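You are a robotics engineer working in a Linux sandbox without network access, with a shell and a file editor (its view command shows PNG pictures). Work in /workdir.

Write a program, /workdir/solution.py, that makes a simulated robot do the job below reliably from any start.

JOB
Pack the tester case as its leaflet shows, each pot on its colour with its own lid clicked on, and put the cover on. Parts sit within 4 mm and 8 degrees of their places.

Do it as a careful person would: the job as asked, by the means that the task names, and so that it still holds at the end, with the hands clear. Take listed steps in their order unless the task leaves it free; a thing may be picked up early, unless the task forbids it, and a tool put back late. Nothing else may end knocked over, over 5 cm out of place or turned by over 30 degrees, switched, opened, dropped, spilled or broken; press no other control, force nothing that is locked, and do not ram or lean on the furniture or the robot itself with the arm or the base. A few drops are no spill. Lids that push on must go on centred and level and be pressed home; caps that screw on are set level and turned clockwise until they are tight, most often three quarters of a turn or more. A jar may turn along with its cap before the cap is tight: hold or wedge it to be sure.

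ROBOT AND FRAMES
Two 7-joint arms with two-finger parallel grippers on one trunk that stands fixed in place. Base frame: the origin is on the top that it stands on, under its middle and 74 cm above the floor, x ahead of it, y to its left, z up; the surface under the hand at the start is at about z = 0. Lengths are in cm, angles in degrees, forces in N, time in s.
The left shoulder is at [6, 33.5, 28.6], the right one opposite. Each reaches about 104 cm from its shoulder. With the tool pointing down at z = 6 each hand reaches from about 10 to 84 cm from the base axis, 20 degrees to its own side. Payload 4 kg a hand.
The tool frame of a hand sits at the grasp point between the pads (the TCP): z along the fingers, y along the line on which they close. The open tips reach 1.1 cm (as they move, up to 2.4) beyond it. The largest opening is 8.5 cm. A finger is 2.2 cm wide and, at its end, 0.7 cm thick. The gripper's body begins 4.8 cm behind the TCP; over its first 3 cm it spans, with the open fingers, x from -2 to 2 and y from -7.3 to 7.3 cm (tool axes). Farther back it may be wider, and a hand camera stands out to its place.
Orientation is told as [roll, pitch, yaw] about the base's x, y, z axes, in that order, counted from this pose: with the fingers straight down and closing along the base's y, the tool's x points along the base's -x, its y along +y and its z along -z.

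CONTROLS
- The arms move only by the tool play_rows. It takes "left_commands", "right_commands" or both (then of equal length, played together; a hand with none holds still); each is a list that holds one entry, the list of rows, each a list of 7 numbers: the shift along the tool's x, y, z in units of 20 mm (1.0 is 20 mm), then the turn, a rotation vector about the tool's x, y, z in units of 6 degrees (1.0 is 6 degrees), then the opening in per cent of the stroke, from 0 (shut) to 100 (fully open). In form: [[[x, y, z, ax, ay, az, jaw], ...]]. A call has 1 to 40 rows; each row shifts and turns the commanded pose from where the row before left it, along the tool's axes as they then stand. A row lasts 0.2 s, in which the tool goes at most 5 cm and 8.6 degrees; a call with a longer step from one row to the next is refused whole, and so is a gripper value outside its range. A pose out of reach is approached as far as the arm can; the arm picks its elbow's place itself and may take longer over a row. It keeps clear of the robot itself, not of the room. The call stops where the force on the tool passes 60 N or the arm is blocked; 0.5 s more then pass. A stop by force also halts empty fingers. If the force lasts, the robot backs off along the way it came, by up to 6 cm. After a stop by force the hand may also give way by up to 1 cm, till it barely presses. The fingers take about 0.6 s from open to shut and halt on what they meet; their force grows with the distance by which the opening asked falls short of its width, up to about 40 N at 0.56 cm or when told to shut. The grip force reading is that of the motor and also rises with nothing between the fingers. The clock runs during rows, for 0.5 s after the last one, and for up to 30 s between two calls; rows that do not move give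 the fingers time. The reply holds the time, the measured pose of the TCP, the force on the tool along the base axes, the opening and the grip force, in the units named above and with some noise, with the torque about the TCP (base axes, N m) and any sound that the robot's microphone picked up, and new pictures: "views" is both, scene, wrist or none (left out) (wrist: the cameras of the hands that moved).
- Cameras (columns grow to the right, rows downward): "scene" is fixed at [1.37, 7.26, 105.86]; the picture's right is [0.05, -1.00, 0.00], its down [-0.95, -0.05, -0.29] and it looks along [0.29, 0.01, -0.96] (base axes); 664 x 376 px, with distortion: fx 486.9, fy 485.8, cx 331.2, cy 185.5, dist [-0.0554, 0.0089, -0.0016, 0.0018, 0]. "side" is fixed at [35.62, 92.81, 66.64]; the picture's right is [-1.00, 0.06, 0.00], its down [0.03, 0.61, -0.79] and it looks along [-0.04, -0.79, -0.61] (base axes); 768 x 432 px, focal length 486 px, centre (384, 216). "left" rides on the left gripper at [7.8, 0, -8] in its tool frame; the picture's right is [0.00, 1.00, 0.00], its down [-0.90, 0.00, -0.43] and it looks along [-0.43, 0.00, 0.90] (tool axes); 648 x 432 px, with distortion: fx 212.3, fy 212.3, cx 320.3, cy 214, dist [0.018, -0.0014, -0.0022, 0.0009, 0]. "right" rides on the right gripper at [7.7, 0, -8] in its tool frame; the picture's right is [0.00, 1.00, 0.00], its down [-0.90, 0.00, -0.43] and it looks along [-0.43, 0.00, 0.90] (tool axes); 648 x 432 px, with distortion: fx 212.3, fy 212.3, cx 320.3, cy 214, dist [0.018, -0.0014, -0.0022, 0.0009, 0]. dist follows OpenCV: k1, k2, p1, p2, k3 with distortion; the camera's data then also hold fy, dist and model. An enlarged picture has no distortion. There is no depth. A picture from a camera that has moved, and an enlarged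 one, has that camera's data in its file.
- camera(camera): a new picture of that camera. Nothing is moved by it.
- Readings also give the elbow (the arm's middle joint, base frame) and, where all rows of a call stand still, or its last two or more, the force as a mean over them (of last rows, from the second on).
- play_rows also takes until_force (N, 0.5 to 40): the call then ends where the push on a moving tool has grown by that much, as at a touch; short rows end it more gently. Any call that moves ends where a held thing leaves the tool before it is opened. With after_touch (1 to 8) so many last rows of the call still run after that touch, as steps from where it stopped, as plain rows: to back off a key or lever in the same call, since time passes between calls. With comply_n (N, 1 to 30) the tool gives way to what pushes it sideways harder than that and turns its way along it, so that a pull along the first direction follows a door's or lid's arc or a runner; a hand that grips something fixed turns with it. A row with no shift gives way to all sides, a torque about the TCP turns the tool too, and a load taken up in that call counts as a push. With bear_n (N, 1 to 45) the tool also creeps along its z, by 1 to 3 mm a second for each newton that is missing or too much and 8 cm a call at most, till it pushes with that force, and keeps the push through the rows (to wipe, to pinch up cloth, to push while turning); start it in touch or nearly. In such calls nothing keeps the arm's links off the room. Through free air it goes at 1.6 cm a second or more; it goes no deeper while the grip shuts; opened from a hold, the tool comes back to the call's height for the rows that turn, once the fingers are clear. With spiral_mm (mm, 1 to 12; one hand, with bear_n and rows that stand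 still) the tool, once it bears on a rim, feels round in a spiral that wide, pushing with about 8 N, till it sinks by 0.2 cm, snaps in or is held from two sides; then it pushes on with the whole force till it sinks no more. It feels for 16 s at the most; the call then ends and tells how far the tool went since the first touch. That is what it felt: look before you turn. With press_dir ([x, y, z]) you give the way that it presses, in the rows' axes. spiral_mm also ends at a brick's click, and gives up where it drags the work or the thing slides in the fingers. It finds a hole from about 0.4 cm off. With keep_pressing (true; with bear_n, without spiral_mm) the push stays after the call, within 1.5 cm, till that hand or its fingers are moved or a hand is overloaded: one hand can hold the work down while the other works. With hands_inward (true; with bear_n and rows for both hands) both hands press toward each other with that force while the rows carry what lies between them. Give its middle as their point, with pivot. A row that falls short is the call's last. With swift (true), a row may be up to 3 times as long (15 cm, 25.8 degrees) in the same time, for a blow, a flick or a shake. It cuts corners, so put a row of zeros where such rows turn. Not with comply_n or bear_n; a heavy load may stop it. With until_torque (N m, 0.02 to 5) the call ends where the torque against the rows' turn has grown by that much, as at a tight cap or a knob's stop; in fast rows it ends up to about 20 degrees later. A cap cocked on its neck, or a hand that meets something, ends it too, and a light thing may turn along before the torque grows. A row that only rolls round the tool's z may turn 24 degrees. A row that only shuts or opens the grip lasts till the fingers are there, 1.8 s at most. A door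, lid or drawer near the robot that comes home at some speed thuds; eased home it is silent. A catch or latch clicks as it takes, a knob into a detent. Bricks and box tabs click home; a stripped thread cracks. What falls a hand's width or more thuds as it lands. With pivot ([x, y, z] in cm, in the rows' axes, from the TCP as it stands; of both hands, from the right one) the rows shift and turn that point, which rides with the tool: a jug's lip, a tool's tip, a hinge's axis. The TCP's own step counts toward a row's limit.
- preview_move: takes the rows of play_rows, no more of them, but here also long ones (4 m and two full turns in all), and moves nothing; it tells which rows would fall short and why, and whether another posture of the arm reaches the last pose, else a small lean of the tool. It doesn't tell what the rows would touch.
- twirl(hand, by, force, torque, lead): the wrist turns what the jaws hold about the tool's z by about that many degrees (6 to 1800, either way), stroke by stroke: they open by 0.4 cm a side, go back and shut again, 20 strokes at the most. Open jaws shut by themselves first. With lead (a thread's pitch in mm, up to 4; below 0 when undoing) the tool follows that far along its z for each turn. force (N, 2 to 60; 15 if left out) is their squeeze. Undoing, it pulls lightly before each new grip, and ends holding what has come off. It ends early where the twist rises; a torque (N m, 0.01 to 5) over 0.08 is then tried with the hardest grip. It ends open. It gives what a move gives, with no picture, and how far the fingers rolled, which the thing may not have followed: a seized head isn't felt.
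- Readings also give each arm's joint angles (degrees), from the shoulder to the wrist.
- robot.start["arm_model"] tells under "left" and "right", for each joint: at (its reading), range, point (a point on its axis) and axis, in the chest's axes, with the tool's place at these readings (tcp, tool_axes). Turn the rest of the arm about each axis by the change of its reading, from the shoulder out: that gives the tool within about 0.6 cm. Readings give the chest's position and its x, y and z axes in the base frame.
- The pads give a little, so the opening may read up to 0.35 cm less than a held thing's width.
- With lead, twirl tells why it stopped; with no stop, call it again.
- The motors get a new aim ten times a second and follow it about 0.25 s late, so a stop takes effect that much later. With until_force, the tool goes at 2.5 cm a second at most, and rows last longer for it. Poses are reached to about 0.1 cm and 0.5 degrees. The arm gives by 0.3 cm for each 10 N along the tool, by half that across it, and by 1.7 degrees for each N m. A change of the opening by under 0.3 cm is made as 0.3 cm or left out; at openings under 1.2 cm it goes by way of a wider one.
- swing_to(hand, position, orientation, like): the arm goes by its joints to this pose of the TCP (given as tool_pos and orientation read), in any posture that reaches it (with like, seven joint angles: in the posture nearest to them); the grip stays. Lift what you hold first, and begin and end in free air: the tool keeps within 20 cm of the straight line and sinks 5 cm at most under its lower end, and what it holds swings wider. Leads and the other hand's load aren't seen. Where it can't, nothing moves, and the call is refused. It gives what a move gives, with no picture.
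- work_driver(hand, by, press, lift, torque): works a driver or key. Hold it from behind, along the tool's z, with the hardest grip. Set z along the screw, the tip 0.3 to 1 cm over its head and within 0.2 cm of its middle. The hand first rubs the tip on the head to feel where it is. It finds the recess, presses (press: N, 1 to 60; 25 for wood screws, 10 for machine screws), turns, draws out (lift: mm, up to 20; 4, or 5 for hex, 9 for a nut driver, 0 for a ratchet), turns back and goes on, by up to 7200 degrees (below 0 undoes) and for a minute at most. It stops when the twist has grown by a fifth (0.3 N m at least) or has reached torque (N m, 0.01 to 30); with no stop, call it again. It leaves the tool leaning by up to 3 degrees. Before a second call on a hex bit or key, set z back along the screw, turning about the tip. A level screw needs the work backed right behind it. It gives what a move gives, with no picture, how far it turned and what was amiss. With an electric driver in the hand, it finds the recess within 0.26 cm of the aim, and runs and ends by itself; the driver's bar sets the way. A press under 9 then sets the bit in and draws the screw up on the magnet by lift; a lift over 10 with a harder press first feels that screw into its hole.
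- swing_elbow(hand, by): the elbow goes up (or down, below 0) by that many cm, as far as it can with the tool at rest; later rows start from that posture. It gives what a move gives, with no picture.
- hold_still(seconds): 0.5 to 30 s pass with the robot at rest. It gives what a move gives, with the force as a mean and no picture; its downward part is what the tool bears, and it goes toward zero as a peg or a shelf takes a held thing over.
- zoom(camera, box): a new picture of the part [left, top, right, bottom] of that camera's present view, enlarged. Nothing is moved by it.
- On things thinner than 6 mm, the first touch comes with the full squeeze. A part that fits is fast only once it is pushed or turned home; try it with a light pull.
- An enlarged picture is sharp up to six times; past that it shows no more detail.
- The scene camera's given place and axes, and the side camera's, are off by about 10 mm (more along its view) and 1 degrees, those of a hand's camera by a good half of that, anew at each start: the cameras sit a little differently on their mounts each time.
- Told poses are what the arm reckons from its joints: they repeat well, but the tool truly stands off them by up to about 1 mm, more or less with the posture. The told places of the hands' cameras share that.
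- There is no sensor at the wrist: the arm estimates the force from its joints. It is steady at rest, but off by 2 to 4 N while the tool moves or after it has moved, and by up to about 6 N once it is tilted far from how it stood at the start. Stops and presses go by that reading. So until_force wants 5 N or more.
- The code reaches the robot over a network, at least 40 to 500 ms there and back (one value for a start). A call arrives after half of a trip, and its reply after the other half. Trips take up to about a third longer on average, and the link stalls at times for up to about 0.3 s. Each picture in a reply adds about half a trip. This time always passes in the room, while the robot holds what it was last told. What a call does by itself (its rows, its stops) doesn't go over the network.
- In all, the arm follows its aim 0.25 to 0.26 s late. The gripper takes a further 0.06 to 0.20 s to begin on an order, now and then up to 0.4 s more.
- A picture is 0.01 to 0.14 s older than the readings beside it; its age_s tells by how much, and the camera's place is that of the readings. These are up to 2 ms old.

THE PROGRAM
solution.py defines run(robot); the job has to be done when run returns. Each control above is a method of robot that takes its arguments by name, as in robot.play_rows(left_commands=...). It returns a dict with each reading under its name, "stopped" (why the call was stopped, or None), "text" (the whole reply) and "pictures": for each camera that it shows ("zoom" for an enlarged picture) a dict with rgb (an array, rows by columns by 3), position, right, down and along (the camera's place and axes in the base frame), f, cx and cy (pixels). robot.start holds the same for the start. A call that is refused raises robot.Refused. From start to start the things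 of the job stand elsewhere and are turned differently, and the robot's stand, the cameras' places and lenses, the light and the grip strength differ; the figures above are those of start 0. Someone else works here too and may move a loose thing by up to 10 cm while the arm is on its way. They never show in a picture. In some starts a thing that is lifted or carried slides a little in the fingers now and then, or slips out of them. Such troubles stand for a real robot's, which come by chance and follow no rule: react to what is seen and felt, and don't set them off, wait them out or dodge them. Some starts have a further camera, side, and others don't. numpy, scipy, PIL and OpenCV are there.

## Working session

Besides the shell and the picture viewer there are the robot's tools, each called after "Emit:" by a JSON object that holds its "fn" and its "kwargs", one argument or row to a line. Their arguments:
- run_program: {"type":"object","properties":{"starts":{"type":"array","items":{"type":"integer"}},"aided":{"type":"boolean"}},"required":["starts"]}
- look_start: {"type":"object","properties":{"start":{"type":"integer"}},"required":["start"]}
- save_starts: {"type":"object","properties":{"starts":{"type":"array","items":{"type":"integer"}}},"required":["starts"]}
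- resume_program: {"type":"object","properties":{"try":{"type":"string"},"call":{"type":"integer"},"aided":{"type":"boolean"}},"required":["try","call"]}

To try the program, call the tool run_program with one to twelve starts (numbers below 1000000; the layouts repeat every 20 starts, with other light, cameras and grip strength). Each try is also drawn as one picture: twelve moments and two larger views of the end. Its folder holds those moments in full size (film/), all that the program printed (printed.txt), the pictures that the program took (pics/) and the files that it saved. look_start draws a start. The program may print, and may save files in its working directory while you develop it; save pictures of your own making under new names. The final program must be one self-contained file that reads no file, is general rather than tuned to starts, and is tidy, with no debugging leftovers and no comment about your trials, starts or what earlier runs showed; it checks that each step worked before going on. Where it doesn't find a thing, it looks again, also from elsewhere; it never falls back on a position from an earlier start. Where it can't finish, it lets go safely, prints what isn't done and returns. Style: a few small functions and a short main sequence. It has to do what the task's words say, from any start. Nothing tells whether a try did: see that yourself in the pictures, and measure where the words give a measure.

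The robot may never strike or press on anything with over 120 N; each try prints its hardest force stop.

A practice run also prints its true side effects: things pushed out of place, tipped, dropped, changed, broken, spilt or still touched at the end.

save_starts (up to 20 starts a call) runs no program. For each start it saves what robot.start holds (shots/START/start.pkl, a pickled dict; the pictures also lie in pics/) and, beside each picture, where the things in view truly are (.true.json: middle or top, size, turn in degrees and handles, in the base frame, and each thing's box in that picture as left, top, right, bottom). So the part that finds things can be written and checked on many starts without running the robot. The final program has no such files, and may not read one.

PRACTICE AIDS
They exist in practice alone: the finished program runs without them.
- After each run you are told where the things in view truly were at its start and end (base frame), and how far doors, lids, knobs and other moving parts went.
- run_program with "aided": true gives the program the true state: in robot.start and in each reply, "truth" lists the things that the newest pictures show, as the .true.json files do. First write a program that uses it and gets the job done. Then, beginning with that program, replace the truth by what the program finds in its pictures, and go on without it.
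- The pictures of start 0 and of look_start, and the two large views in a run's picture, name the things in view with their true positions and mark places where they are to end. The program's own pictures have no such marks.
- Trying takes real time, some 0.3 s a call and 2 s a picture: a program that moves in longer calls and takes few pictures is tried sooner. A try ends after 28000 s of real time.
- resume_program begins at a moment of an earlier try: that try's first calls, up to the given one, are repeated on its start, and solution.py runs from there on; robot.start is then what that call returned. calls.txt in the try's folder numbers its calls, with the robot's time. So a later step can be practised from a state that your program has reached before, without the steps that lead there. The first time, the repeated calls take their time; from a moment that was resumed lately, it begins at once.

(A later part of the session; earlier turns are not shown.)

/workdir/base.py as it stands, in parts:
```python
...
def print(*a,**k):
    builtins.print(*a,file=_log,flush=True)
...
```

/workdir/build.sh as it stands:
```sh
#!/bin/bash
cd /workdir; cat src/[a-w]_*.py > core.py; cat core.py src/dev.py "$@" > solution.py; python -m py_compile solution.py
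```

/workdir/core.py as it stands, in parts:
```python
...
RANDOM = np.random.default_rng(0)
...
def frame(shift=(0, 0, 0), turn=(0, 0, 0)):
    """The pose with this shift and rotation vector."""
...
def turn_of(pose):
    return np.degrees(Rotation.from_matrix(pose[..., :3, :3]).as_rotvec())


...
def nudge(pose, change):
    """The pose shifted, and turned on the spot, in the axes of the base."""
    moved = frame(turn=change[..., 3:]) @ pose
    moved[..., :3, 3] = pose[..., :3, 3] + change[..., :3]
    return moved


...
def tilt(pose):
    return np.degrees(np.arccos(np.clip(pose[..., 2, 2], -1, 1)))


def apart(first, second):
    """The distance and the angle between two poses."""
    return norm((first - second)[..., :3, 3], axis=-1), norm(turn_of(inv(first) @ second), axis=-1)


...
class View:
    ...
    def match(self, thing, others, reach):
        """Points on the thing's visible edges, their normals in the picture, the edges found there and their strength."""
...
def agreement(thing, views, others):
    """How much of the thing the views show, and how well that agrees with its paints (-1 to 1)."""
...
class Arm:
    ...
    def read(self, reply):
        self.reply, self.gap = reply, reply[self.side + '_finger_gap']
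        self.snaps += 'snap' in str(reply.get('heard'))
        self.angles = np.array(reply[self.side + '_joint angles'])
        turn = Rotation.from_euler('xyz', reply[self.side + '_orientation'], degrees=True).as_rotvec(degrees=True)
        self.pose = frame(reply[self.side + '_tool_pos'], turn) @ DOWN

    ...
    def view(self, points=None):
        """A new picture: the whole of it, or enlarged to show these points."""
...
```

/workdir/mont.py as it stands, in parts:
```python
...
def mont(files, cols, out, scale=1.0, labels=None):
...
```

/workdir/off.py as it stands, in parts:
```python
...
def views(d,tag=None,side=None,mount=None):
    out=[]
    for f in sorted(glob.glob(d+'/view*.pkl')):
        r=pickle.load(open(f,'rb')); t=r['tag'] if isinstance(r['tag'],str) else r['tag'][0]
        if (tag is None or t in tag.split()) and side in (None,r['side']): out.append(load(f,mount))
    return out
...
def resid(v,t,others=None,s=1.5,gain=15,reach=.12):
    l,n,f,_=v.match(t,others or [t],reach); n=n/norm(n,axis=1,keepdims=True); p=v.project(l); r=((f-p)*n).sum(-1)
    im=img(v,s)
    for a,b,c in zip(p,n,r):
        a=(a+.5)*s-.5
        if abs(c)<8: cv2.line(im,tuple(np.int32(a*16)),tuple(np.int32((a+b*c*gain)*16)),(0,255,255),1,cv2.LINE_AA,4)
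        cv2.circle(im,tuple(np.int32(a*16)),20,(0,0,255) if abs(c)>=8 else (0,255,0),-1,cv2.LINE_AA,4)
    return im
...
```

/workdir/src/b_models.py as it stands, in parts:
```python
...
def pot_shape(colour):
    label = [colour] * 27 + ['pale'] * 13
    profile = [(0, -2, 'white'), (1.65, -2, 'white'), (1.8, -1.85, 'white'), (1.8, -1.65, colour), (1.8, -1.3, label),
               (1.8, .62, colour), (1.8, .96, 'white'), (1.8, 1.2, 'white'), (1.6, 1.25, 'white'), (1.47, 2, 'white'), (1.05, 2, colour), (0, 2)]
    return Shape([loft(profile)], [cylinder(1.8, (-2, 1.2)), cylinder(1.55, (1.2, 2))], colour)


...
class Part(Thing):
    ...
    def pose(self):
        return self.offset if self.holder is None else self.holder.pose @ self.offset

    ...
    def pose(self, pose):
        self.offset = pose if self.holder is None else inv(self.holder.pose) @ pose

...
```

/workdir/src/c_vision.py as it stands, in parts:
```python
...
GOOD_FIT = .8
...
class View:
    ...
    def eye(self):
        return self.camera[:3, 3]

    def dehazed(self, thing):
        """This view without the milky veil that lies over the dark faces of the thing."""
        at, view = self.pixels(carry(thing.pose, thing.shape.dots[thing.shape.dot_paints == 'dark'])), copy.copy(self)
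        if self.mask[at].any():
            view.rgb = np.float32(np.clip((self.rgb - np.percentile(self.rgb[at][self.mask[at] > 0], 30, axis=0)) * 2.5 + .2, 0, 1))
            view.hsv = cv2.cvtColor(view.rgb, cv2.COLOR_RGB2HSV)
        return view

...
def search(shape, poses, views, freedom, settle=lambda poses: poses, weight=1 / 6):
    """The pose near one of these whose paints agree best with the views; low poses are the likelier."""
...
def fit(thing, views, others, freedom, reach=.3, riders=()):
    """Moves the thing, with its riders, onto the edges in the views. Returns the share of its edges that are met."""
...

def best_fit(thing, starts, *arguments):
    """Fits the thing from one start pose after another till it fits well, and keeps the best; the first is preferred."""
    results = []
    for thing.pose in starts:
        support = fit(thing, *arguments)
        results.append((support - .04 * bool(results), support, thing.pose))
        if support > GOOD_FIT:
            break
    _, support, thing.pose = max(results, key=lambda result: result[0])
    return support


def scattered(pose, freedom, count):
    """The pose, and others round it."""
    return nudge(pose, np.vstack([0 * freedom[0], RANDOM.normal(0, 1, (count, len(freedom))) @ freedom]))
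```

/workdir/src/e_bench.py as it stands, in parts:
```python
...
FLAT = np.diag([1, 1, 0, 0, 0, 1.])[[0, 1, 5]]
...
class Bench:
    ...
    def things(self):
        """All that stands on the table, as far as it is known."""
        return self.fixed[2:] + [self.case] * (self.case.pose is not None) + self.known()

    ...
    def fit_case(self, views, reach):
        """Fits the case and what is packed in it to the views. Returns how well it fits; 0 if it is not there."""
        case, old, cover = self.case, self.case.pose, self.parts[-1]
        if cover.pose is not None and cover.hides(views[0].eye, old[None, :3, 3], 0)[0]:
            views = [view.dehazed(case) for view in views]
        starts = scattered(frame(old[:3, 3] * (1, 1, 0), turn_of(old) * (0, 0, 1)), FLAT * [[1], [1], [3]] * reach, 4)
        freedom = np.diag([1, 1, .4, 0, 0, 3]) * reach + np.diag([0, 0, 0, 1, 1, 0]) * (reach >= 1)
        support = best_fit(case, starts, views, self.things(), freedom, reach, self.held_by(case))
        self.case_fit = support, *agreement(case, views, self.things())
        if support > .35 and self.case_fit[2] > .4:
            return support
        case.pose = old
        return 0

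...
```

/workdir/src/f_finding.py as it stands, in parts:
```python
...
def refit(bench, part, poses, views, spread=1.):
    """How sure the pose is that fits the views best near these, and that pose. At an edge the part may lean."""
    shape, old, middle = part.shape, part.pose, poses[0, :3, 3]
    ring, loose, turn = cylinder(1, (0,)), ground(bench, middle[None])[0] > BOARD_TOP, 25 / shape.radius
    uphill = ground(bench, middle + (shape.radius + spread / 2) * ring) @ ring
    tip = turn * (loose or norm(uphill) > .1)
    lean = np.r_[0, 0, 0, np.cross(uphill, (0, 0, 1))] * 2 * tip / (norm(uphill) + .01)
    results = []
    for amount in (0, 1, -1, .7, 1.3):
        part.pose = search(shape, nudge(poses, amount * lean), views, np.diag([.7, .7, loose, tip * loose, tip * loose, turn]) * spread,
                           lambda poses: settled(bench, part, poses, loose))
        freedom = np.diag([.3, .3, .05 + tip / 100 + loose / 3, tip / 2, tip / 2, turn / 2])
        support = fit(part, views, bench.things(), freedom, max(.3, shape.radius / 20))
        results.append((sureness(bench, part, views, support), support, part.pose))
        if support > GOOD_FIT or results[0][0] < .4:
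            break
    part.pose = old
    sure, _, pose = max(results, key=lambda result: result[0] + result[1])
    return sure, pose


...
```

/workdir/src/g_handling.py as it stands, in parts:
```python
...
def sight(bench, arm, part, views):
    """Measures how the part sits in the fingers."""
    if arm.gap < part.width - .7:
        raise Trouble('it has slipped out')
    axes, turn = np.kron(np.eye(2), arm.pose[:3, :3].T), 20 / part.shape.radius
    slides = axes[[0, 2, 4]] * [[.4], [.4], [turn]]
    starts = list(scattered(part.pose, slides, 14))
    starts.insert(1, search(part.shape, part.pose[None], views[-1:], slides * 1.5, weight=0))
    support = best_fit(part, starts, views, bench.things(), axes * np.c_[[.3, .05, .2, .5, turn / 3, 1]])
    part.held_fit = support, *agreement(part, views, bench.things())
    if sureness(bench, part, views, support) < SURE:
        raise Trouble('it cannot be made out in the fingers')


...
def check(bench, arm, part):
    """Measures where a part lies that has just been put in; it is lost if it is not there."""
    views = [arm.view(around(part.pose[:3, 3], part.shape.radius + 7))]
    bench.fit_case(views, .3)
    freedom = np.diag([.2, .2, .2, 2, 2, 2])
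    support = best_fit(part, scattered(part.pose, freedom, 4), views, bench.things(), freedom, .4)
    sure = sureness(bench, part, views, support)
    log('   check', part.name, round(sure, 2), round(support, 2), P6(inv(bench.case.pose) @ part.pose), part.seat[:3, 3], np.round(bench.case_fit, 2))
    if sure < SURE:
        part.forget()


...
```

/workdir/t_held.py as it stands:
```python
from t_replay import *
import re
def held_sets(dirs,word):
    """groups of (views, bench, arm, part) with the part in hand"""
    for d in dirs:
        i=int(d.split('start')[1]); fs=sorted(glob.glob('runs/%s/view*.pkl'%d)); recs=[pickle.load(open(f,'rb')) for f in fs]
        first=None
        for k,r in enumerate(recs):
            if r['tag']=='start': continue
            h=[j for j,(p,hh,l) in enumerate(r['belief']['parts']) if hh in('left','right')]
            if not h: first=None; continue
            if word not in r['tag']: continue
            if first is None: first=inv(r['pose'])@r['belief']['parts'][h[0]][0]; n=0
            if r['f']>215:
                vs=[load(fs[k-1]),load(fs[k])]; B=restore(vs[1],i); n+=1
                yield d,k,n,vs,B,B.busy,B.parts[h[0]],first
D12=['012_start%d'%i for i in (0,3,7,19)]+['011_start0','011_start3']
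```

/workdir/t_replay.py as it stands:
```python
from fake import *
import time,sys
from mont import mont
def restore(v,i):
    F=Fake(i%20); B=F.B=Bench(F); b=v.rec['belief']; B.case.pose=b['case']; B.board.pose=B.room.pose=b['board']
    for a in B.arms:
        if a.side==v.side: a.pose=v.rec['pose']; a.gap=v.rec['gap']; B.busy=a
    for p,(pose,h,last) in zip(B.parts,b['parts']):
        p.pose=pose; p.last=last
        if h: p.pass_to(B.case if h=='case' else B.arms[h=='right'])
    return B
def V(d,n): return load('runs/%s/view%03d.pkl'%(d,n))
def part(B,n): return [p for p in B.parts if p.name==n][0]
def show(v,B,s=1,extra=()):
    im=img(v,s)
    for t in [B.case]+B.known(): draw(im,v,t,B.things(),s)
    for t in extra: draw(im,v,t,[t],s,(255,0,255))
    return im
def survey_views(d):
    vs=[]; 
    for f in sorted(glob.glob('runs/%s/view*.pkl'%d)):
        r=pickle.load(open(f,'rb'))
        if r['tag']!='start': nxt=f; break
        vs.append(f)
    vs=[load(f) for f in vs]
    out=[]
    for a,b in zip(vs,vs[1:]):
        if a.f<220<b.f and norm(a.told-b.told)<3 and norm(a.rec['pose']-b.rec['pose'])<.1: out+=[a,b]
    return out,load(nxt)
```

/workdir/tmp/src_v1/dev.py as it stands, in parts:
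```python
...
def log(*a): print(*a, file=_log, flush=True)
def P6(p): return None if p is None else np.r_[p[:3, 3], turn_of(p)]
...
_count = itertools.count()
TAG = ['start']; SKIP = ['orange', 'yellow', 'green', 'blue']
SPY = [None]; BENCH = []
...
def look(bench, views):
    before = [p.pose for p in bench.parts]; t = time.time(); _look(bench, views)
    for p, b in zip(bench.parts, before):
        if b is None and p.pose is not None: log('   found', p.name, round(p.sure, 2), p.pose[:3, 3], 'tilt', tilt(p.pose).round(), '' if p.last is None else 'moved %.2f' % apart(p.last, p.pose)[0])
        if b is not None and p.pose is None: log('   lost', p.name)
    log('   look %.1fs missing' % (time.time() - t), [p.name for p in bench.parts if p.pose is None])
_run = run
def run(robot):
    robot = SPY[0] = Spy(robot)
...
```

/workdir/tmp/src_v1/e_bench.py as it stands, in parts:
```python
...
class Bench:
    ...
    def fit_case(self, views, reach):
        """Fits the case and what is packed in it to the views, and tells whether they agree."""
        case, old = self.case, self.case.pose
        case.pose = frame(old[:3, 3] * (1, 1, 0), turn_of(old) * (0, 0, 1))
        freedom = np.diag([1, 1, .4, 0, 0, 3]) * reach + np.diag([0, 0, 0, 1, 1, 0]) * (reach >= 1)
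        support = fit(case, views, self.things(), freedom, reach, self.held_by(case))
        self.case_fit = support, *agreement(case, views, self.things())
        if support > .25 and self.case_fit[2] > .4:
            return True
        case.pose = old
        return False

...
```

View /workdir/tmp/a.png

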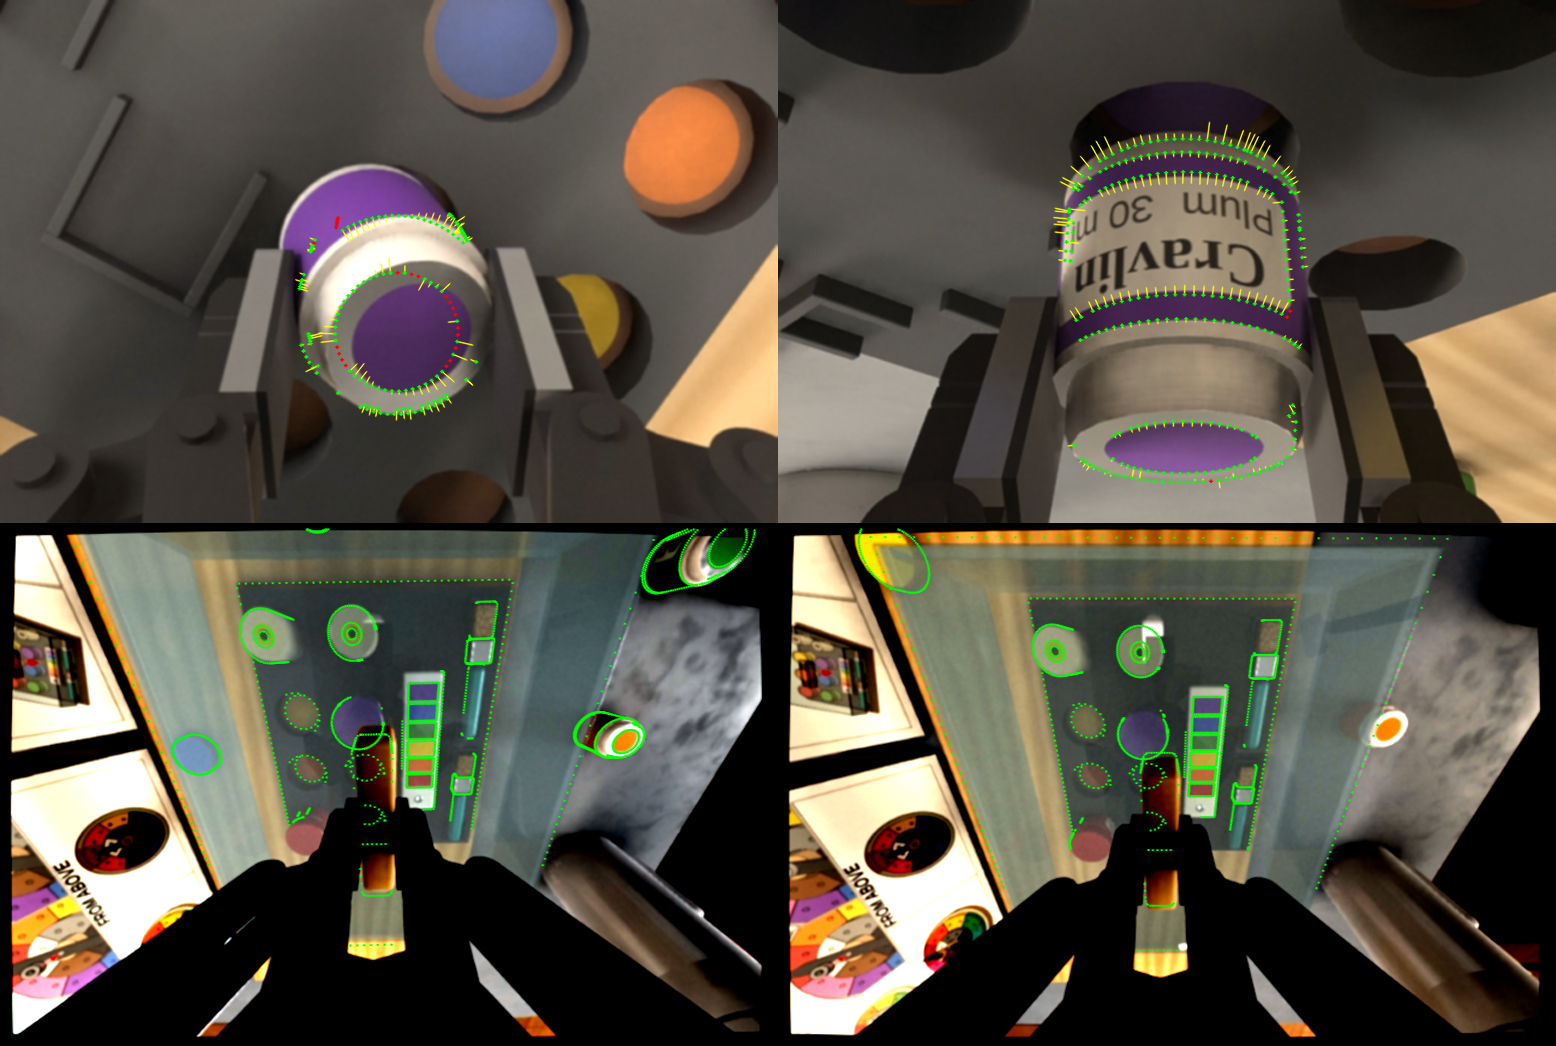

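```bash
cd /workdir && python - <<'E'
def sub(f,a,b):
    s=open(f).read(); assert s.count(a)==1,(f,a,s.count(a)); open(f,'w').write(s.replace(a,b))
def cut(f,a,b,new):
    s=open(f).read(); i=s.index(a); j=s.index(b,i) if b else len(s); open(f,'w').write(s[:i]+new+s[j:])
M='src/b_models.py'
sub(M,"(1.8, -1.3, label),\n               (1.8, .62, colour)","(1.8, -1.24, label),\n               (1.8, .57, colour)")
sub('src/c_vision.py',"""            view.rgb = np.float32(np.clip((self.rgb - np.percentile(self.rgb[at][self.mask[at] > 0], 30, axis=0)) * 2.5 + .2, 0, 1))
""","""            veil = np.percentile(self.rgb[at][self.mask[at] > 0], 30, axis=0)
            view.rgb = np.sqrt(np.clip(3 * (self.rgb ** 2 - np.float32(veil) ** 2) + .05, 0, 1))
""")
sub('src/e_bench.py',"if support > .35 and self.case_fit[2] > .4:","if support + self.case_fit[2] / 3 > .7:")
cut('src/g_handling.py',"    slides = axes","    part.held_fit",'''    support = fit(part, views, bench.things(), axes * np.c_[[.3, .05, .2, .5, turn / 3, 1]])
    if support < GOOD_FIT:
        slides = axes * np.c_[[.5, .1, .5, turn * (part.width > 2), turn, 1]]
        starts = [part.pose, search(part.shape, part.pose[None], views[-1:], slides, weight=0), *scattered(part.pose, slides, 14)[1:]]
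        support = best_fit(part, starts, views, bench.things(), slides / 2, .5)
''')
E
./build.sh; cat > tmp/s3.py <<'E'
import sys; sys.path.insert(0,'.')
from t_held import *
ims=[]
for d,n,nm in (('012_start3',29,'purple pot'),('012_start7',33,'purple pot')):
    vs=[V(d,n-1),V(d,n)]
    for k in range(4):
        B=restore(vs[1],int(d[9:])); p=part(B,nm); o=p.offset; sight(B,B.busy,p,vs); print(np.round(p.held_fit,2),p.offset[:3,3],turn_of(p.offset@inv(o)))
    ims.append(resid(vs[1],p,B.things(),1.2,3))
for d,ns in (('012_start0',(101,108,115,122)),('012_start7',(89,96,103))):
  for n in ns:
    v=V(d,n); B=restore(v,int(d[9:])); c0=B.case.pose; s=B.fit_case([v],.5); print(d,n,v.tag,round(v.f),s,np.round(B.case_fit,2),P6(B.case.pose),P6(c0))
    if n==ns[0]: ims.append(show(v.dehazed(B.case),B,1.2))
    o=[]
    for sh in (1,2,4,8):
        B.case.pose=frame([sh*.7,sh*.7,0])@c0; s=B.fit_case([v],.5); o.append(np.r_[B.case_fit[0],B.case_fit[2],norm((B.case.pose-c0)[:3,3])*(s>0)])
    print('    displaced',*o)
mont(ims[:4],2,'tmp/a.png')
E
python tmp/s3.py
```

```text
[ 0.7  68.37  0.57] [-0.07  0.03  2.42] [ 9.83  1.78 -2.18]
[ 0.84 69.61  0.56] [ 0.05 -0.04  2.39] [13.08  6.26 -1.77]
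[ 0.71 70.29  0.52] [0.12 0.09 2.39] [8.18 7.03 2.26]
[ 0.64 67.5   0.56] [-0.22  0.11  2.53] [ 7.18 -0.64 -1.24]
[ 0.75 75.71  0.39] [ 0.39 -0.08  2.53] [ 0.7  -0.39  0.46]
[ 0.75 77.09  0.37] [ 0.39 -0.08  2.53] [ 0.7  -0.39  0.46]
[ 0.75 74.34  0.41] [ 0.39 -0.08  2.53] [ 0.7  -0.39  0.46]
[ 0.75 76.66  0.36] [ 0.39 -0.08  2.53] [ 0.7  -0.39  0.46]
012_start0 101 cover 212 0 [ 0.82 64.74 -0.53] [31.67 15.34  0.02  0.    0.   -0.2 ] [31.67 15.34  0.02  0.    0.   -0.2 ]
    displaced [0.31 0.01 0.  ] [ 0.31 -0.14  0.  ] [0.3  0.01 0.  ] [ 0.27 -0.18  0.  ]
012_start0 108 cover 212 0.8092133560839737 [ 0.81 67.01  0.01] [31.7  15.35 -0.05  0.    0.   -0.61] [31.67 15.34  0.02  0.    0.   -0.2 ]
    displaced [ 0.48 -0.04  0.  ] [0.27 0.05 0.  ] [0.32 0.   0.  ] [ 0.32 -0.05  0.  ]
012_start0 115 cover 212 0.8121418973588082 [ 0.81 65.28 -0.07] [31.68 15.3  -0.04  0.    0.   -0.55] [31.67 15.34  0.02  0.    0.   -0.2 ]
    displaced [ 0.47 -0.17  0.  ] [ 0.32 -0.18  0.  ] [ 0.33 -0.19  0.  ] [ 0.27 -0.34  0.  ]
012_start0 122 cover 212 0.8073617276492772 [ 0.81 56.82 -0.05] [31.66 15.32 -0.03  0.    0.   -0.53] [31.67 15.34  0.02  0.    0.   -0.2 ]
    displaced [ 0.35 -0.1   0.  ] [ 0.33 -0.33  0.  ] [ 0.35 -0.31  0.  ] [ 0.3  -0.49  0.  ]
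012_start7 89 cover 212 0.8588157 [ 0.86 56.56  0.  ] [31.75 15.39 -0.03  0.    0.   -0.17] [31.77 15.38 -0.02  0.    0.   -0.16]
    displaced [ 0.35 -0.04  0.  ] [0.3  0.05 0.  ] [ 0.28 -0.03  0.  ] [ 0.3  -0.29  0.  ]
012_start7 96 cover 212 0.8283058 [ 0.83 69.84  0.05] [31.71 15.39 -0.04  0.    0.   -0.15] [31.77 15.38 -0.02  0.    0.   -0.16]
    displaced [0.35 0.1  0.  ] [0.29 0.14 0.  ] [0.36 0.03 0.  ] [ 0.35 -0.15  0.  ]
012_start7 103 cover 212 0.8715079 [ 0.87 70.9   0.18] [31.74 15.38 -0.01  0.    0.   -0.23] [31.77 15.38 -0.02  0.    0.   -0.16]
    displaced [0.46 0.09 0.  ] [ 0.31 -0.    0.  ] [ 0.36 -0.11  0.  ] [ 0.29 -0.24  0.  ]
```

View /workdir/tmp/a.png

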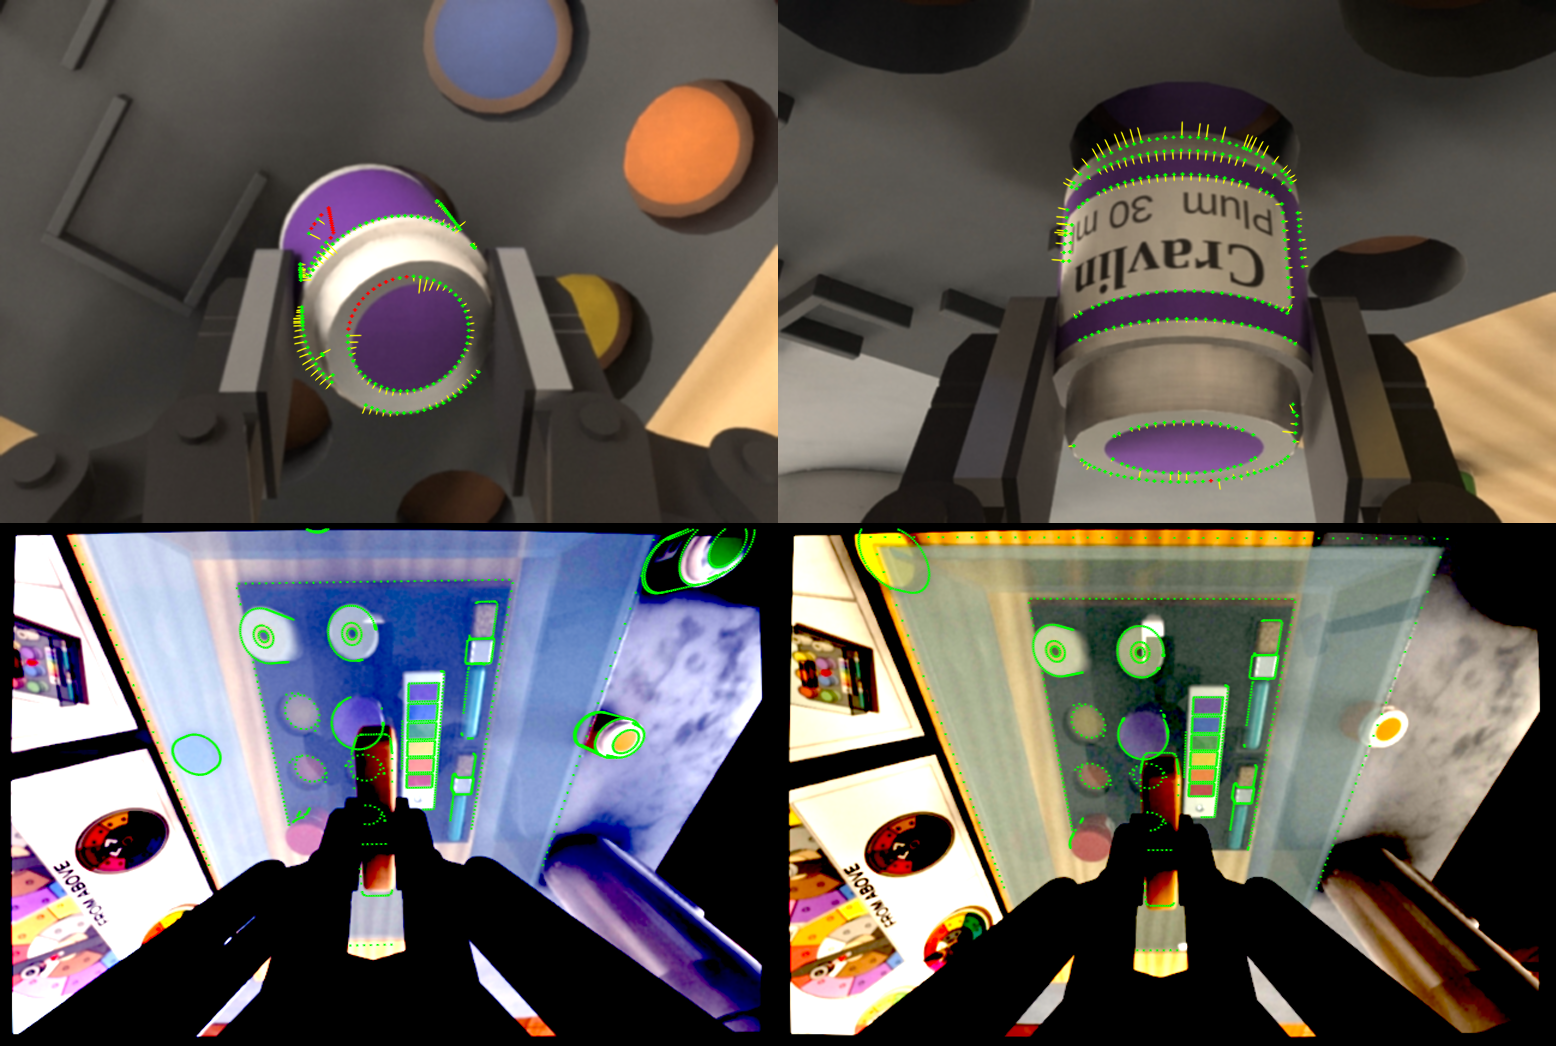

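```bash
cd /workdir && python - <<'E'
def sub(f,a,b):
    s=open(f).read(); assert s.count(a)==1,(f,a,s.count(a)); open(f,'w').write(s.replace(a,b))
def cut(f,a,b,new):
    s=open(f).read(); i=s.index(a); j=s.index(b,i) if b else len(s); open(f,'w').write(s[:i]+new+s[j:])
M='src/b_models.py'
sub(M,"(1.65, -2, 'white'), (1.8, -1.85, 'white'), (1.8, -1.65, colour)","(1.7, -2, 'white'), (1.8, -1.9, 'white'), (1.8, -1.6, colour)")
sub('src/c_vision.py',"np.percentile(self.rgb[at][self.mask[at] > 0], 30, axis=0)","np.median(self.rgb[at][self.mask[at] > 0], 0)")
sub('src/c_vision.py',"np.float32(veil) ** 2","veil ** 2")
cut('src/c_vision.py',"def best_fit",None,'''def best_fit(thing, views, others, freedom, reach, riders=(), tries=5, hints=()):
    """Fits the thing, and then again from the hints and from round its best pose so far, till it fits well."""
    support, best = fit(thing, views, others, freedom, reach, riders), thing.pose
    for k in range(-len(hints), tries):
        if support < GOOD_FIT:
            thing.pose = hints[k] if k < 0 else nudge(best, RANDOM.normal(0, k % 3, len(freedom)) @ freedom)
            trial = fit(thing, views, others, freedom, reach, riders)
            if trial > support + .02:
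                support, best = trial, thing.pose
    thing.pose = best
    return support
''')
B='src/e_bench.py'
sub(B,"if support + self.case_fit[2] / 3 > .7:","if support + max(self.case_fit[2], 0) / 3 > .7:")
sub(B,"starts = scattered(frame(old[:3, 3] * (1, 1, 0), turn_of(old) * (0, 0, 1)), FLAT * [[1], [1], [3]] * reach, 4)","case.pose = frame(old[:3, 3] * (1, 1, 0), turn_of(old) * (0, 0, 1))")
sub(B,"best_fit(case, starts, views,","best_fit(case, views,")
G='src/g_handling.py'
sub(G,"""        starts = [part.pose, search(part.shape, part.pose[None], views[-1:], slides, weight=0), *scattered(part.pose, slides, 14)[1:]]
        support = best_fit(part, starts, views, bench.things(), slides / 2, .5)
""","""        hint = search(part.shape, part.pose[None], views[-1:], slides, weight=0)
        support = best_fit(part, views, bench.things(), slides * .7, .5, tries=15, hints=[hint])
""")
sub(G,"""    freedom = np.diag([.2, .2, .2, 2, 2, 2])
    support = best_fit(part, scattered(part.pose, freedom, 4), views, bench.things(), freedom, .4)
""","""    support = best_fit(part, views, bench.things(), np.diag([.2, .2, .2, *[8 / part.shape.radius] * 3]), .4)
""")
F='src/f_finding.py'
sub(F,"""        freedom = np.diag([.3, .3, .05 + tip / 100 + loose / 3, tip / 2, tip / 2, turn / 2])
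        support = fit(part, views, bench.things(), freedom, max(.3, shape.radius / 20))
""","""        support = best_fit(part, views, bench.things(), freedom, max(.3, shape.radius / 20), tries=1 + 4 * shape.clear)
""")
sub(F,"    results = []\n","    freedom, results = np.diag([.3, .3, .05 + tip / 100 + loose / 3, tip / 2, tip / 2, turn / 2]), []\n")
E
./build.sh; sed -i 's/^for d,ns in.*/for d,ns in (("012_start0",(101,)),("012_start7",(89,))):/' tmp/s3.py; python tmp/s3.py
cat > tmp/s7.py <<'E'
import sys; sys.path.insert(0,'.')
from t_held import *
# in-hand convergence after a slide, and the cover before the pick
for d,k,n,vs,B,arm,p,first in held_sets(D12[:1]+D12[2:3],''):
    if n>1 or (p.name=='cover' and k>115): continue
    p.offset=first.copy(); sight(B,arm,p,vs); good=p.offset.copy(); o=[]; t=time.time()
    for dx,dz,pt in ((.5,0,0),(-.5,.3,0),(0,-.8,0),(.3,-.5,12),(0,0,-20),(1,-1,0)):
        p.offset=frame([dx,0,dz])@good@frame(turn=good[:3,:3].T@[0,pt*min(1,4/p.shape.radius),0])
        try: sight(B,arm,p,vs); o.append('%.2f/%.0f'%apart(good,p.offset))
        except Trouble: o.append('X')
    print(d[4:],k,p.name,o,'%.1fs'%(time.time()-t))
E
python tmp/s7.py
```

```text
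[ 0.86 68.34  0.61] [ 0.08 -0.05  2.35] [13.    5.94  0.4 ]
[ 0.86 69.54  0.6 ] [ 0.08 -0.05  2.35] [13.    5.94  0.4 ]
[ 0.86 69.83  0.61] [ 0.08 -0.05  2.35] [13.    5.94  0.4 ]
[ 0.86 67.86  0.61] [ 0.08 -0.05  2.35] [13.    5.94  0.4 ]
[ 0.83 77.62  0.36] [ 0.45 -0.09  2.47] [0.4  0.04 0.02]
[ 0.83 77.69  0.39] [ 0.45 -0.09  2.47] [0.4  0.04 0.02]
[ 0.83 77.16  0.35] [ 0.45 -0.09  2.47] [0.4  0.04 0.02]
[ 0.83 77.09  0.37] [ 0.45 -0.09  2.47] [0.4  0.04 0.02]
012_start0 101 cover 212 0.7928365738060608 [ 0.79 65.29  0.06] [31.68 15.3  -0.04  0.    0.   -0.55] [31.67 15.34  0.02  0.    0.   -0.2 ]
    displaced [ 0.37 -0.03  0.  ] [0.36 0.01 0.  ] [ 0.34 -0.01  0.  ] [ 0.27 -0.14  0.  ]
012_start7 89 cover 212 0.86215836 [ 0.86 58.86  0.16] [31.75 15.39 -0.02  0.    0.   -0.15] [31.77 15.38 -0.02  0.    0.   -0.16]
    displaced [0.86 0.29 0.02] [ 0.34 -0.07  0.  ] [ 0.35 -0.24  0.  ] [ 0.3  -0.38  0.  ]
start0 24 red pot ['0.01/0', '0.01/0', '0.01/2', '0.01/0', '0.01/1', '0.02/0'] 1.1s
start0 29 purple pot ['0.00/0', '0.00/0', '0.00/1', '0.00/0', '0.01/2', '0.01/0'] 1.7s
start0 34 red lid ['0.04/1', '0.01/1', '0.09/1', '0.23/3', '0.03/1', '0.15/2'] 0.5s
start0 39 purple lid ['0.02/1', '0.09/2', '0.22/7', '0.16/4', '0.12/6', '0.06/3'] 0.7s
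start0 44 roller ['0.01/0', '0.00/0', '0.03/2', '0.00/1', '0.00/0', '0.01/0'] 0.9s
start0 49 roller ['0.00/0', '0.00/0', '0.03/0', '0.03/0', 'X', '0.02/0'] 1.5s
start0 58 swatch book ['0.00/0', '0.01/0', '0.00/0', '0.01/0', '0.00/0', '0.01/0'] 1.1s
start0 63 brush ['0.01/0', '0.33/1', '0.01/0', '0.21/7', '0.56/10', '0.02/0'] 0.9s
start0 68 brush ['0.06/0', '0.33/1', '0.04/0', '0.17/2', '0.57/10', '0.13/1'] 1.5s
start0 83 brush ['0.04/0', '0.37/0', '0.04/0', '0.05/0', '0.01/0', '0.02/0'] 1.1s
start0 98 brush ['0.00/0', '0.01/0', '0.37/7', '0.17/4', '0.51/15', '0.02/0'] 0.7s
start0 104 cover ['0.00/0', '0.07/1', '0.39/3', '0.01/0', '0.31/4', '0.11/2'] 3.3s
start0 111 cover ['0.38/0', '0.52/1', '0.46/0', '0.34/0', '0.38/0', '0.39/0'] 3.4s
start7 26 red pot ['0.00/0', '0.01/0', '0.00/1', '0.00/0', '0.11/2', '0.00/0'] 1.9s
start7 33 purple pot ['0.01/0', '0.06/2', '0.01/1', '0.00/0', '0.01/1', '0.01/1'] 1.5s
start7 38 red lid ['0.01/0', '0.05/1', '0.42/25', '0.19/3', '0.06/1', '0.08/1'] 0.9s
start7 43 purple lid ['0.01/1', '0.08/1', '0.32/6', '0.19/3', '0.12/2', '0.06/1'] 0.5s
start7 48 roller ['0.00/0', '0.01/0', '0.01/1', '0.01/1', '0.01/0', '0.01/0'] 0.8s
start7 53 roller ['0.02/1', '0.01/0', 'X', '0.05/1', '0.02/1', '0.01/0'] 1.4s
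start7 58 swatch book ['0.00/0', '0.00/0', '0.00/0', '0.02/0', '0.00/0', '0.01/1'] 1.2s
start7 63 brush ['0.05/0', '0.00/0', '0.33/5', '0.17/5', '0.16/5', '0.32/5'] 1.9s
start7 81 brush ['0.42/7', '0.39/1', '0.03/0', '0.18/6', '0.01/0', '0.03/0'] 1.4s
start7 86 brush ['0.07/1', '0.04/1', '0.03/0', '0.21/2', '0.02/0', '0.06/1'] 1.3s
start7 92 cover ['0.02/0', '0.07/0', '0.87/1', '0.07/1', '0.04/0', '0.05/0'] 5.4s
start7 99 cover ['0.02/0', '0.03/1', '0.06/0', '0.44/1', '0.58/3', '0.03/1'] 5.2s
start7 106 cover ['0.59/0', '0.02/0', '1.09/0', '0.59/3', '0.19/3', '3.42/1'] 5.9s
start7 113 cover ['0.16/0', '0.19/0', '0.04/0', '0.15/3', '0.04/0', '0.67/4'] 5.5s
```

```bash
cd /workdir && python - <<'E'
def sub(f,a,b):
    s=open(f).read(); assert s.count(a)==1,(f,a,s.count(a)); open(f,'w').write(s.replace(a,b))
def cut(f,a,b,new):
    s=open(f).read(); i=s.index(a); j=s.index(b,i) if b else len(s); open(f,'w').write(s[:i]+new+s[j:])
sub('src/c_vision.py',"tries=5, hints=()):","tries=5, hints=(), enough=GOOD_FIT):")
sub('src/c_vision.py',"        if support < GOOD_FIT:","        if support < enough:")
sub('src/c_vision.py',"trial > support + .02","trial > support + .01")
cut('src/g_handling.py',"    axes, turn = np.kron","    part.held_fit",'''    turn = 14 / part.shape.radius
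    slides = np.kron(np.eye(2), arm.pose[:3, :3].T) * np.c_[[.35, .05, .3, turn * (part.width > 2) / 2 + .3, turn, .5]]
    hint = search(part.shape, part.pose[None], views[-1:], slides * 1.5, weight=0)
    support = best_fit(part, views, bench.things(), slides, .35, tries=12, hints=[hint], enough=.92)
''')
E
./build.sh; python tmp/s3.py | head -8;  python tmp/s7.py
```

```text
[ 0.88 67.92  0.62] [ 0.08 -0.05  2.36] [13.42  6.17 -1.42]
[ 0.61 67.04  0.61] [-0.2   0.12  2.46] [ 6.39 -2.   -0.43]
[ 0.86 69.26  0.61] [ 0.08 -0.05  2.35] [12.96  5.95  0.28]
[ 0.87 66.75  0.63] [ 0.07 -0.06  2.36] [13.37  6.13 -0.71]
[ 0.82 76.15  0.37] [ 0.45 -0.09  2.47] [0.67 0.08 0.2 ]
[ 0.82 76.65  0.38] [ 0.45 -0.09  2.47] [0.67 0.08 0.2 ]
[ 0.82 76.52  0.38] [ 0.45 -0.09  2.47] [0.67 0.08 0.2 ]
[ 0.82 77.38  0.37] [ 0.45 -0.09  2.47] [0.67 0.08 0.2 ]
start0 24 red pot ['0.00/1', '0.00/0', '0.00/1', '0.01/0', '0.00/0', '0.00/1'] 0.9s
start0 29 purple pot ['0.01/2', '0.00/0', '0.35/17', '0.01/0', '0.17/5', '0.00/1'] 2.9s
start0 34 red lid ['0.04/1', '0.01/0', '0.13/2', '0.12/1', '0.01/0', '0.03/1'] 0.7s
start0 39 purple lid ['0.04/3', '0.05/1', '0.02/1', '0.09/2', '0.02/1', '0.02/1'] 2.7s
start0 44 roller ['0.01/1', '0.01/0', '0.01/2', '0.02/3', '0.01/1', '0.01/1'] 1.7s
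start0 49 roller ['0.00/1', '0.00/0', '0.04/1', '0.03/0', '0.00/0', '0.01/1'] 1.1s
start0 58 swatch book ['0.00/0', '0.00/0', '0.00/0', '0.01/0', '0.03/1', '0.01/0'] 1.2s
start0 63 brush ['0.01/0', '0.00/0', '0.02/0', '0.02/0', '0.01/0', '0.10/4'] 1.8s
start0 68 brush ['0.01/0', '0.02/0', '0.01/0', '0.07/2', '0.01/1', '0.00/0'] 3.6s
start0 83 brush ['0.02/0', '0.05/0', '0.38/7', '0.03/0', '0.05/0', '0.02/0'] 3.7s
start0 98 brush ['0.36/24', '0.35/10', '0.35/8', '0.13/4', '0.46/13', '0.36/9'] 3.7s
start0 104 cover ['0.04/1', '0.12/1', '0.36/2', '0.34/2', '0.20/3', '1.22/4'] 4.1s
start0 111 cover ['0.40/0', '0.09/1', '0.92/2', '0.67/4', '1.14/3', '2.11/5'] 3.9s
start7 26 red pot ['0.82/28', '0.01/0', '0.76/27', '0.00/0', '0.87/27', '0.00/0'] 3.4s
start7 33 purple pot ['0.02/0', '0.00/0', '0.01/0', '0.00/0', '0.01/1', '0.01/0'] 7.0s
start7 38 red lid ['0.11/3', '0.04/1', '0.05/2', '0.07/1', '0.05/1', '0.06/2'] 0.6s
start7 43 purple lid ['1.27/16', '0.04/1', '0.07/2', '0.00/1', '0.03/1', '0.02/1'] 2.8s
start7 48 roller ['0.02/0', '0.01/0', '0.03/0', '0.00/1', '0.01/1', '0.00/0'] 0.9s
start7 53 roller ['0.06/2', '0.02/0', '0.03/0', '1.00/6', '0.93/6', '0.00/0'] 3.5s
start7 58 swatch book ['0.00/0', '0.00/0', '0.00/0', '0.01/0', '0.01/1', '0.01/1'] 1.1s
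start7 63 brush ['0.01/1', '0.00/0', '0.01/0', '0.01/0', '0.25/5', '0.04/0'] 3.8s
start7 81 brush ['0.16/7', '0.01/0', '0.41/5', '0.01/0', '0.94/42', '0.02/0'] 3.7s
start7 86 brush ['0.07/1', '0.03/0', '0.01/0', '0.01/0', '0.80/12', '0.06/1'] 3.1s
start7 92 cover ['0.43/0', '0.35/0', '0.01/0', '0.06/1', '0.14/4', '0.13/2'] 4.7s
start7 99 cover ['0.03/0', '0.03/0', '0.99/0', '0.42/2', '0.23/3', '0.06/0'] 4.6s
start7 106 cover ['0.26/0', '0.02/0', '0.25/0', '0.46/4', '0.16/1', '0.31/0'] 4.9s
start7 113 cover ['0.06/0', '0.00/0', '0.09/1', '0.20/0', '0.09/1', '0.07/1'] 4.9s
```

```bash
cd /workdir && cat > tmp/s7.py <<'E'
import sys; sys.path.insert(0,'.')
from t_held import *
import core
def count(thing,views,others): return sum(len(v.match(thing,others,.1)[0]) for v in views)
def variant(mode):
    def best_fit(thing, views, others, freedom, reach, riders=(), tries=5, hints=(), enough=.8):
        start=thing.pose; n0=count(thing,views,others)
        def attempt():
            s=fit(thing,views,others,freedom,reach,riders); m=s
            if 'n' in mode: m=(s-.45)*count(thing,views,others)/n0
            if 'c' in mode: m+=agreement(thing,views,others)[1]/2
            if 'p' in mode:
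                d,a=apart(start,thing.pose); m-=d/15+a*thing.shape.radius/800
            return m,s,thing.pose
        best=attempt()
        for k in range(-len(hints),tries):
            if best[1]<enough:
                thing.pose=hints[k] if k<0 else nudge(best[2] if k%2==0 or 'o' not in mode else start,RANDOM.normal(0,k%3,len(freedom))@freedom)
                best=max(best,attempt(),key=lambda r:r[0])
        thing.pose=best[2]; return best[1]
    return best_fit
D=[x for x in held_sets(D12[:1]+D12[2:3],'') if x[2]==1 and not (x[6].name=='cover' and x[1]>115)]
for mode in sys.argv[1:]:
  core.best_fit=variant(mode); R={}; t=time.time()
  for d,k,n,vs,B,arm,p,first in D:
    p.offset=first.copy(); ax=np.kron(np.eye(2),arm.pose[:3,:3].T)
    if p.name=='cover':
        rs=[]
        for dx in (-.6,-.3,0,.3,.6):
            p.offset=frame([dx,0,0])@first; rs.append((fit(p,vs,B.things(),ax*np.c_[[.3,.05,.2,.5,1,1]]),p.offset))
        good=max(rs,key=lambda r:r[0])[1]
    else: fit(p,vs,B.things(),ax*np.c_[[.3,.05,.2,.5,2,1]]); good=p.offset.copy()
    o=[]
    for dx,dz,pt in ((0,0,0),(.5,0,0),(-.5,.3,0),(0,-.8,0),(.3,-.5,12),(0,0,-20),(0,.8,0)):
        p.offset=frame([dx,0,dz])@good@frame(turn=good[:3,:3].T@[0,pt*min(1,4/p.shape.radius),0])
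        try: sight(B,arm,p,vs); e=apart(good,p.offset); o.append(e[0]>.2 or e[1]>4)
        except Trouble: o.append(1)
    R.setdefault(p.name.split()[-1],[]).append(o)
  print(mode,{k:''.join(map(str,np.sum(v,0)))+'/%d'%len(v) for k,v in R.items()},'%.0fs'%(time.time()-t),flush=True)
E
(python tmp/s7.py n ncp  > tmp/o1 2>&1 & python tmp/s7.py cp ncpo > tmp/o2 2>&1; wait); cat tmp/o1 tmp/o2
```

```text
n {'pot': '0101000/4', 'lid': '0001011/4', 'roller': '0201131/4', 'book': '0000000/2', 'brush': '0112032/7', 'cover': '0135435/6'} 124s
ncp {'pot': '0201011/4', 'lid': '0100010/4', 'roller': '0100123/4', 'book': '0000000/2', 'brush': '0213060/7', 'cover': '0135524/6'} 135s
cp {'pot': '0101010/4', 'lid': '0100000/4', 'roller': '0100032/4', 'book': '0000000/2', 'brush': '0303240/7', 'cover': '0146414/6'} 116s
ncpo {'pot': '0000010/4', 'lid': '0000011/4', 'roller': '0100102/4', 'book': '0000000/2', 'brush': '0014252/7', 'cover': '0052222/6'} 133s
```

```bash
cd /workdir && python - <<'E'
def sub(f,a,b):
    s=open(f).read(); assert s.count(a)==1,(f,a,s.count(a)); open(f,'w').write(s.replace(a,b))
def cut(f,a,b,new):
    s=open(f).read(); i=s.index(a); j=s.index(b,i) if b else len(s); open(f,'w').write(s[:i]+new+s[j:])
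cut('src/c_vision.py',"def best_fit",None,'''def best_fit(thing, views, others, freedom, reach, riders=(), tries=5, hint=None, enough=GOOD_FIT):
    """Fits the thing from its pose, from a hint and from poses round them, till it fits well. Returns that share."""
    start, results = thing.pose, []
    for k in range(1, tries + 1):
        support = fit(thing, views, others, freedom, reach, riders)
        distance, angle = apart(start, thing.pose)
        oddness = (distance + np.radians(angle) * thing.shape.radius) / 15
        results.append((support + agreement(thing, views, others)[1] / 2 - oddness, support, thing.pose))
        _, support, best = max(results, key=lambda result: result[0])
        if support > enough:
            break
        scatter = RANDOM.normal(0, (k - 1) % 3, len(freedom)) @ freedom
        thing.pose = hint if k == 2 and hint is not None else nudge(best if k % 2 else start, scatter)
    thing.pose = best
    return support
''')
sub('src/g_handling.py',"tries=12, hints=[hint], enough=.92","tries=16, hint=hint, enough=.92")
sub('src/f_finding.py',"tries=1 + 4 * shape.clear","tries=2 + 4 * shape.clear")
sub('src/dev.py',"SKIP = ['orange', 'yellow', 'green', 'blue']","SKIP = []")
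sub('src/dev.py',"_run = run\n",'''def true_of(p):
    T = SPY[0].__dict__.get('last', {}).get('truth') or []
    T = T.get('things', T) if isinstance(T, dict) else T
    n = {'cover': 'case cover', 'brush': 'mini brush', 'roller': 'mini roller'}.get(p.name, p.name.replace('pot', 'tester'))
    c = [t for t in T if t['name'] == n]
    if not c or p.pose is None: return ''
    t = min(c, key=lambda t: norm(t['centre'] - p.pose[:3, 3]))
    return f"TRUE-err {p.pose[:3, 3] - t['centre']} tilt {min(tilt(p.pose), 180 - tilt(p.pose)):.0f}/{t['tilt']}"
_sight = sight
def sight(bench, arm, part, views):
    o = part.offset
    try: _sight(bench, arm, part, views)
    finally:
        d, a = apart(o, part.offset)
        log('   sight', 'SLID' * bool(d > .35 or a > 6), part.offset[:3, 3] - o[:3, 3], turn_of(part.offset @ inv(o)).round(), np.round(getattr(part, 'held_fit', 0), 2), true_of(part))
_run = run
''')
sub('src/dev.py',"'moved %.2f' % apart(p.last, p.pose)[0])","'moved %.2f' % apart(p.last, p.pose)[0], true_of(p))")
E
./build.sh; sed -n '/^def recover/,$p' src/g_handling.py
```

```text
def recover(bench):
    """Empties the hand after a trouble: a part that is still held is stood on a free spot."""
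    arm = bench.busy
    for part in bench.held_by(arm) if arm else ():
        try:
            if arm.gap > part.width - .7:
                spots = free_spot(bench, part)
                costs = awkwardness(bench, part, spots @ inv(part.offset), 0)[bench.arms.index(arm)]
                place(bench, arm, part, bench.board, inv(bench.board.pose) @ spots[costs.argmin()])
        except Trouble:
            feel(arm, [raised(arm.pose, -part.corners()[:, 2].min())])
        part.forget()
    if arm:
        let_go(bench, arm)


def pack(bench, part):
    """Tries till the part sits in its seat, and tells whether it does."""
    for attempt in range(8):
        if part.holder is not bench.case:
            try:
                log('PART', part.name, attempt, P6(part.pose))
                TAG[0] = part.name
                locate(bench, part)
                put_in(bench, part, min(attempt, 2))
            except Trouble as trouble:
                print(f'{part.name}: {trouble}')
                log('TROUBLE', trouble)
                recover(bench)
    return part.holder is bench.case


def run(robot):
    bench = Bench(robot)
    try:
        get_bearings(bench)
        all(pack(bench, part) for part in bench.parts if not any(word in part.name for word in SKIP))
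        bench.use(None)
    except Trouble as trouble:
        print(trouble)
    left = [part.name for part in bench.parts if part.holder is not bench.case]
    print('Not done: ' + ', '.join(left) if left else 'The case is packed and covered.')
```

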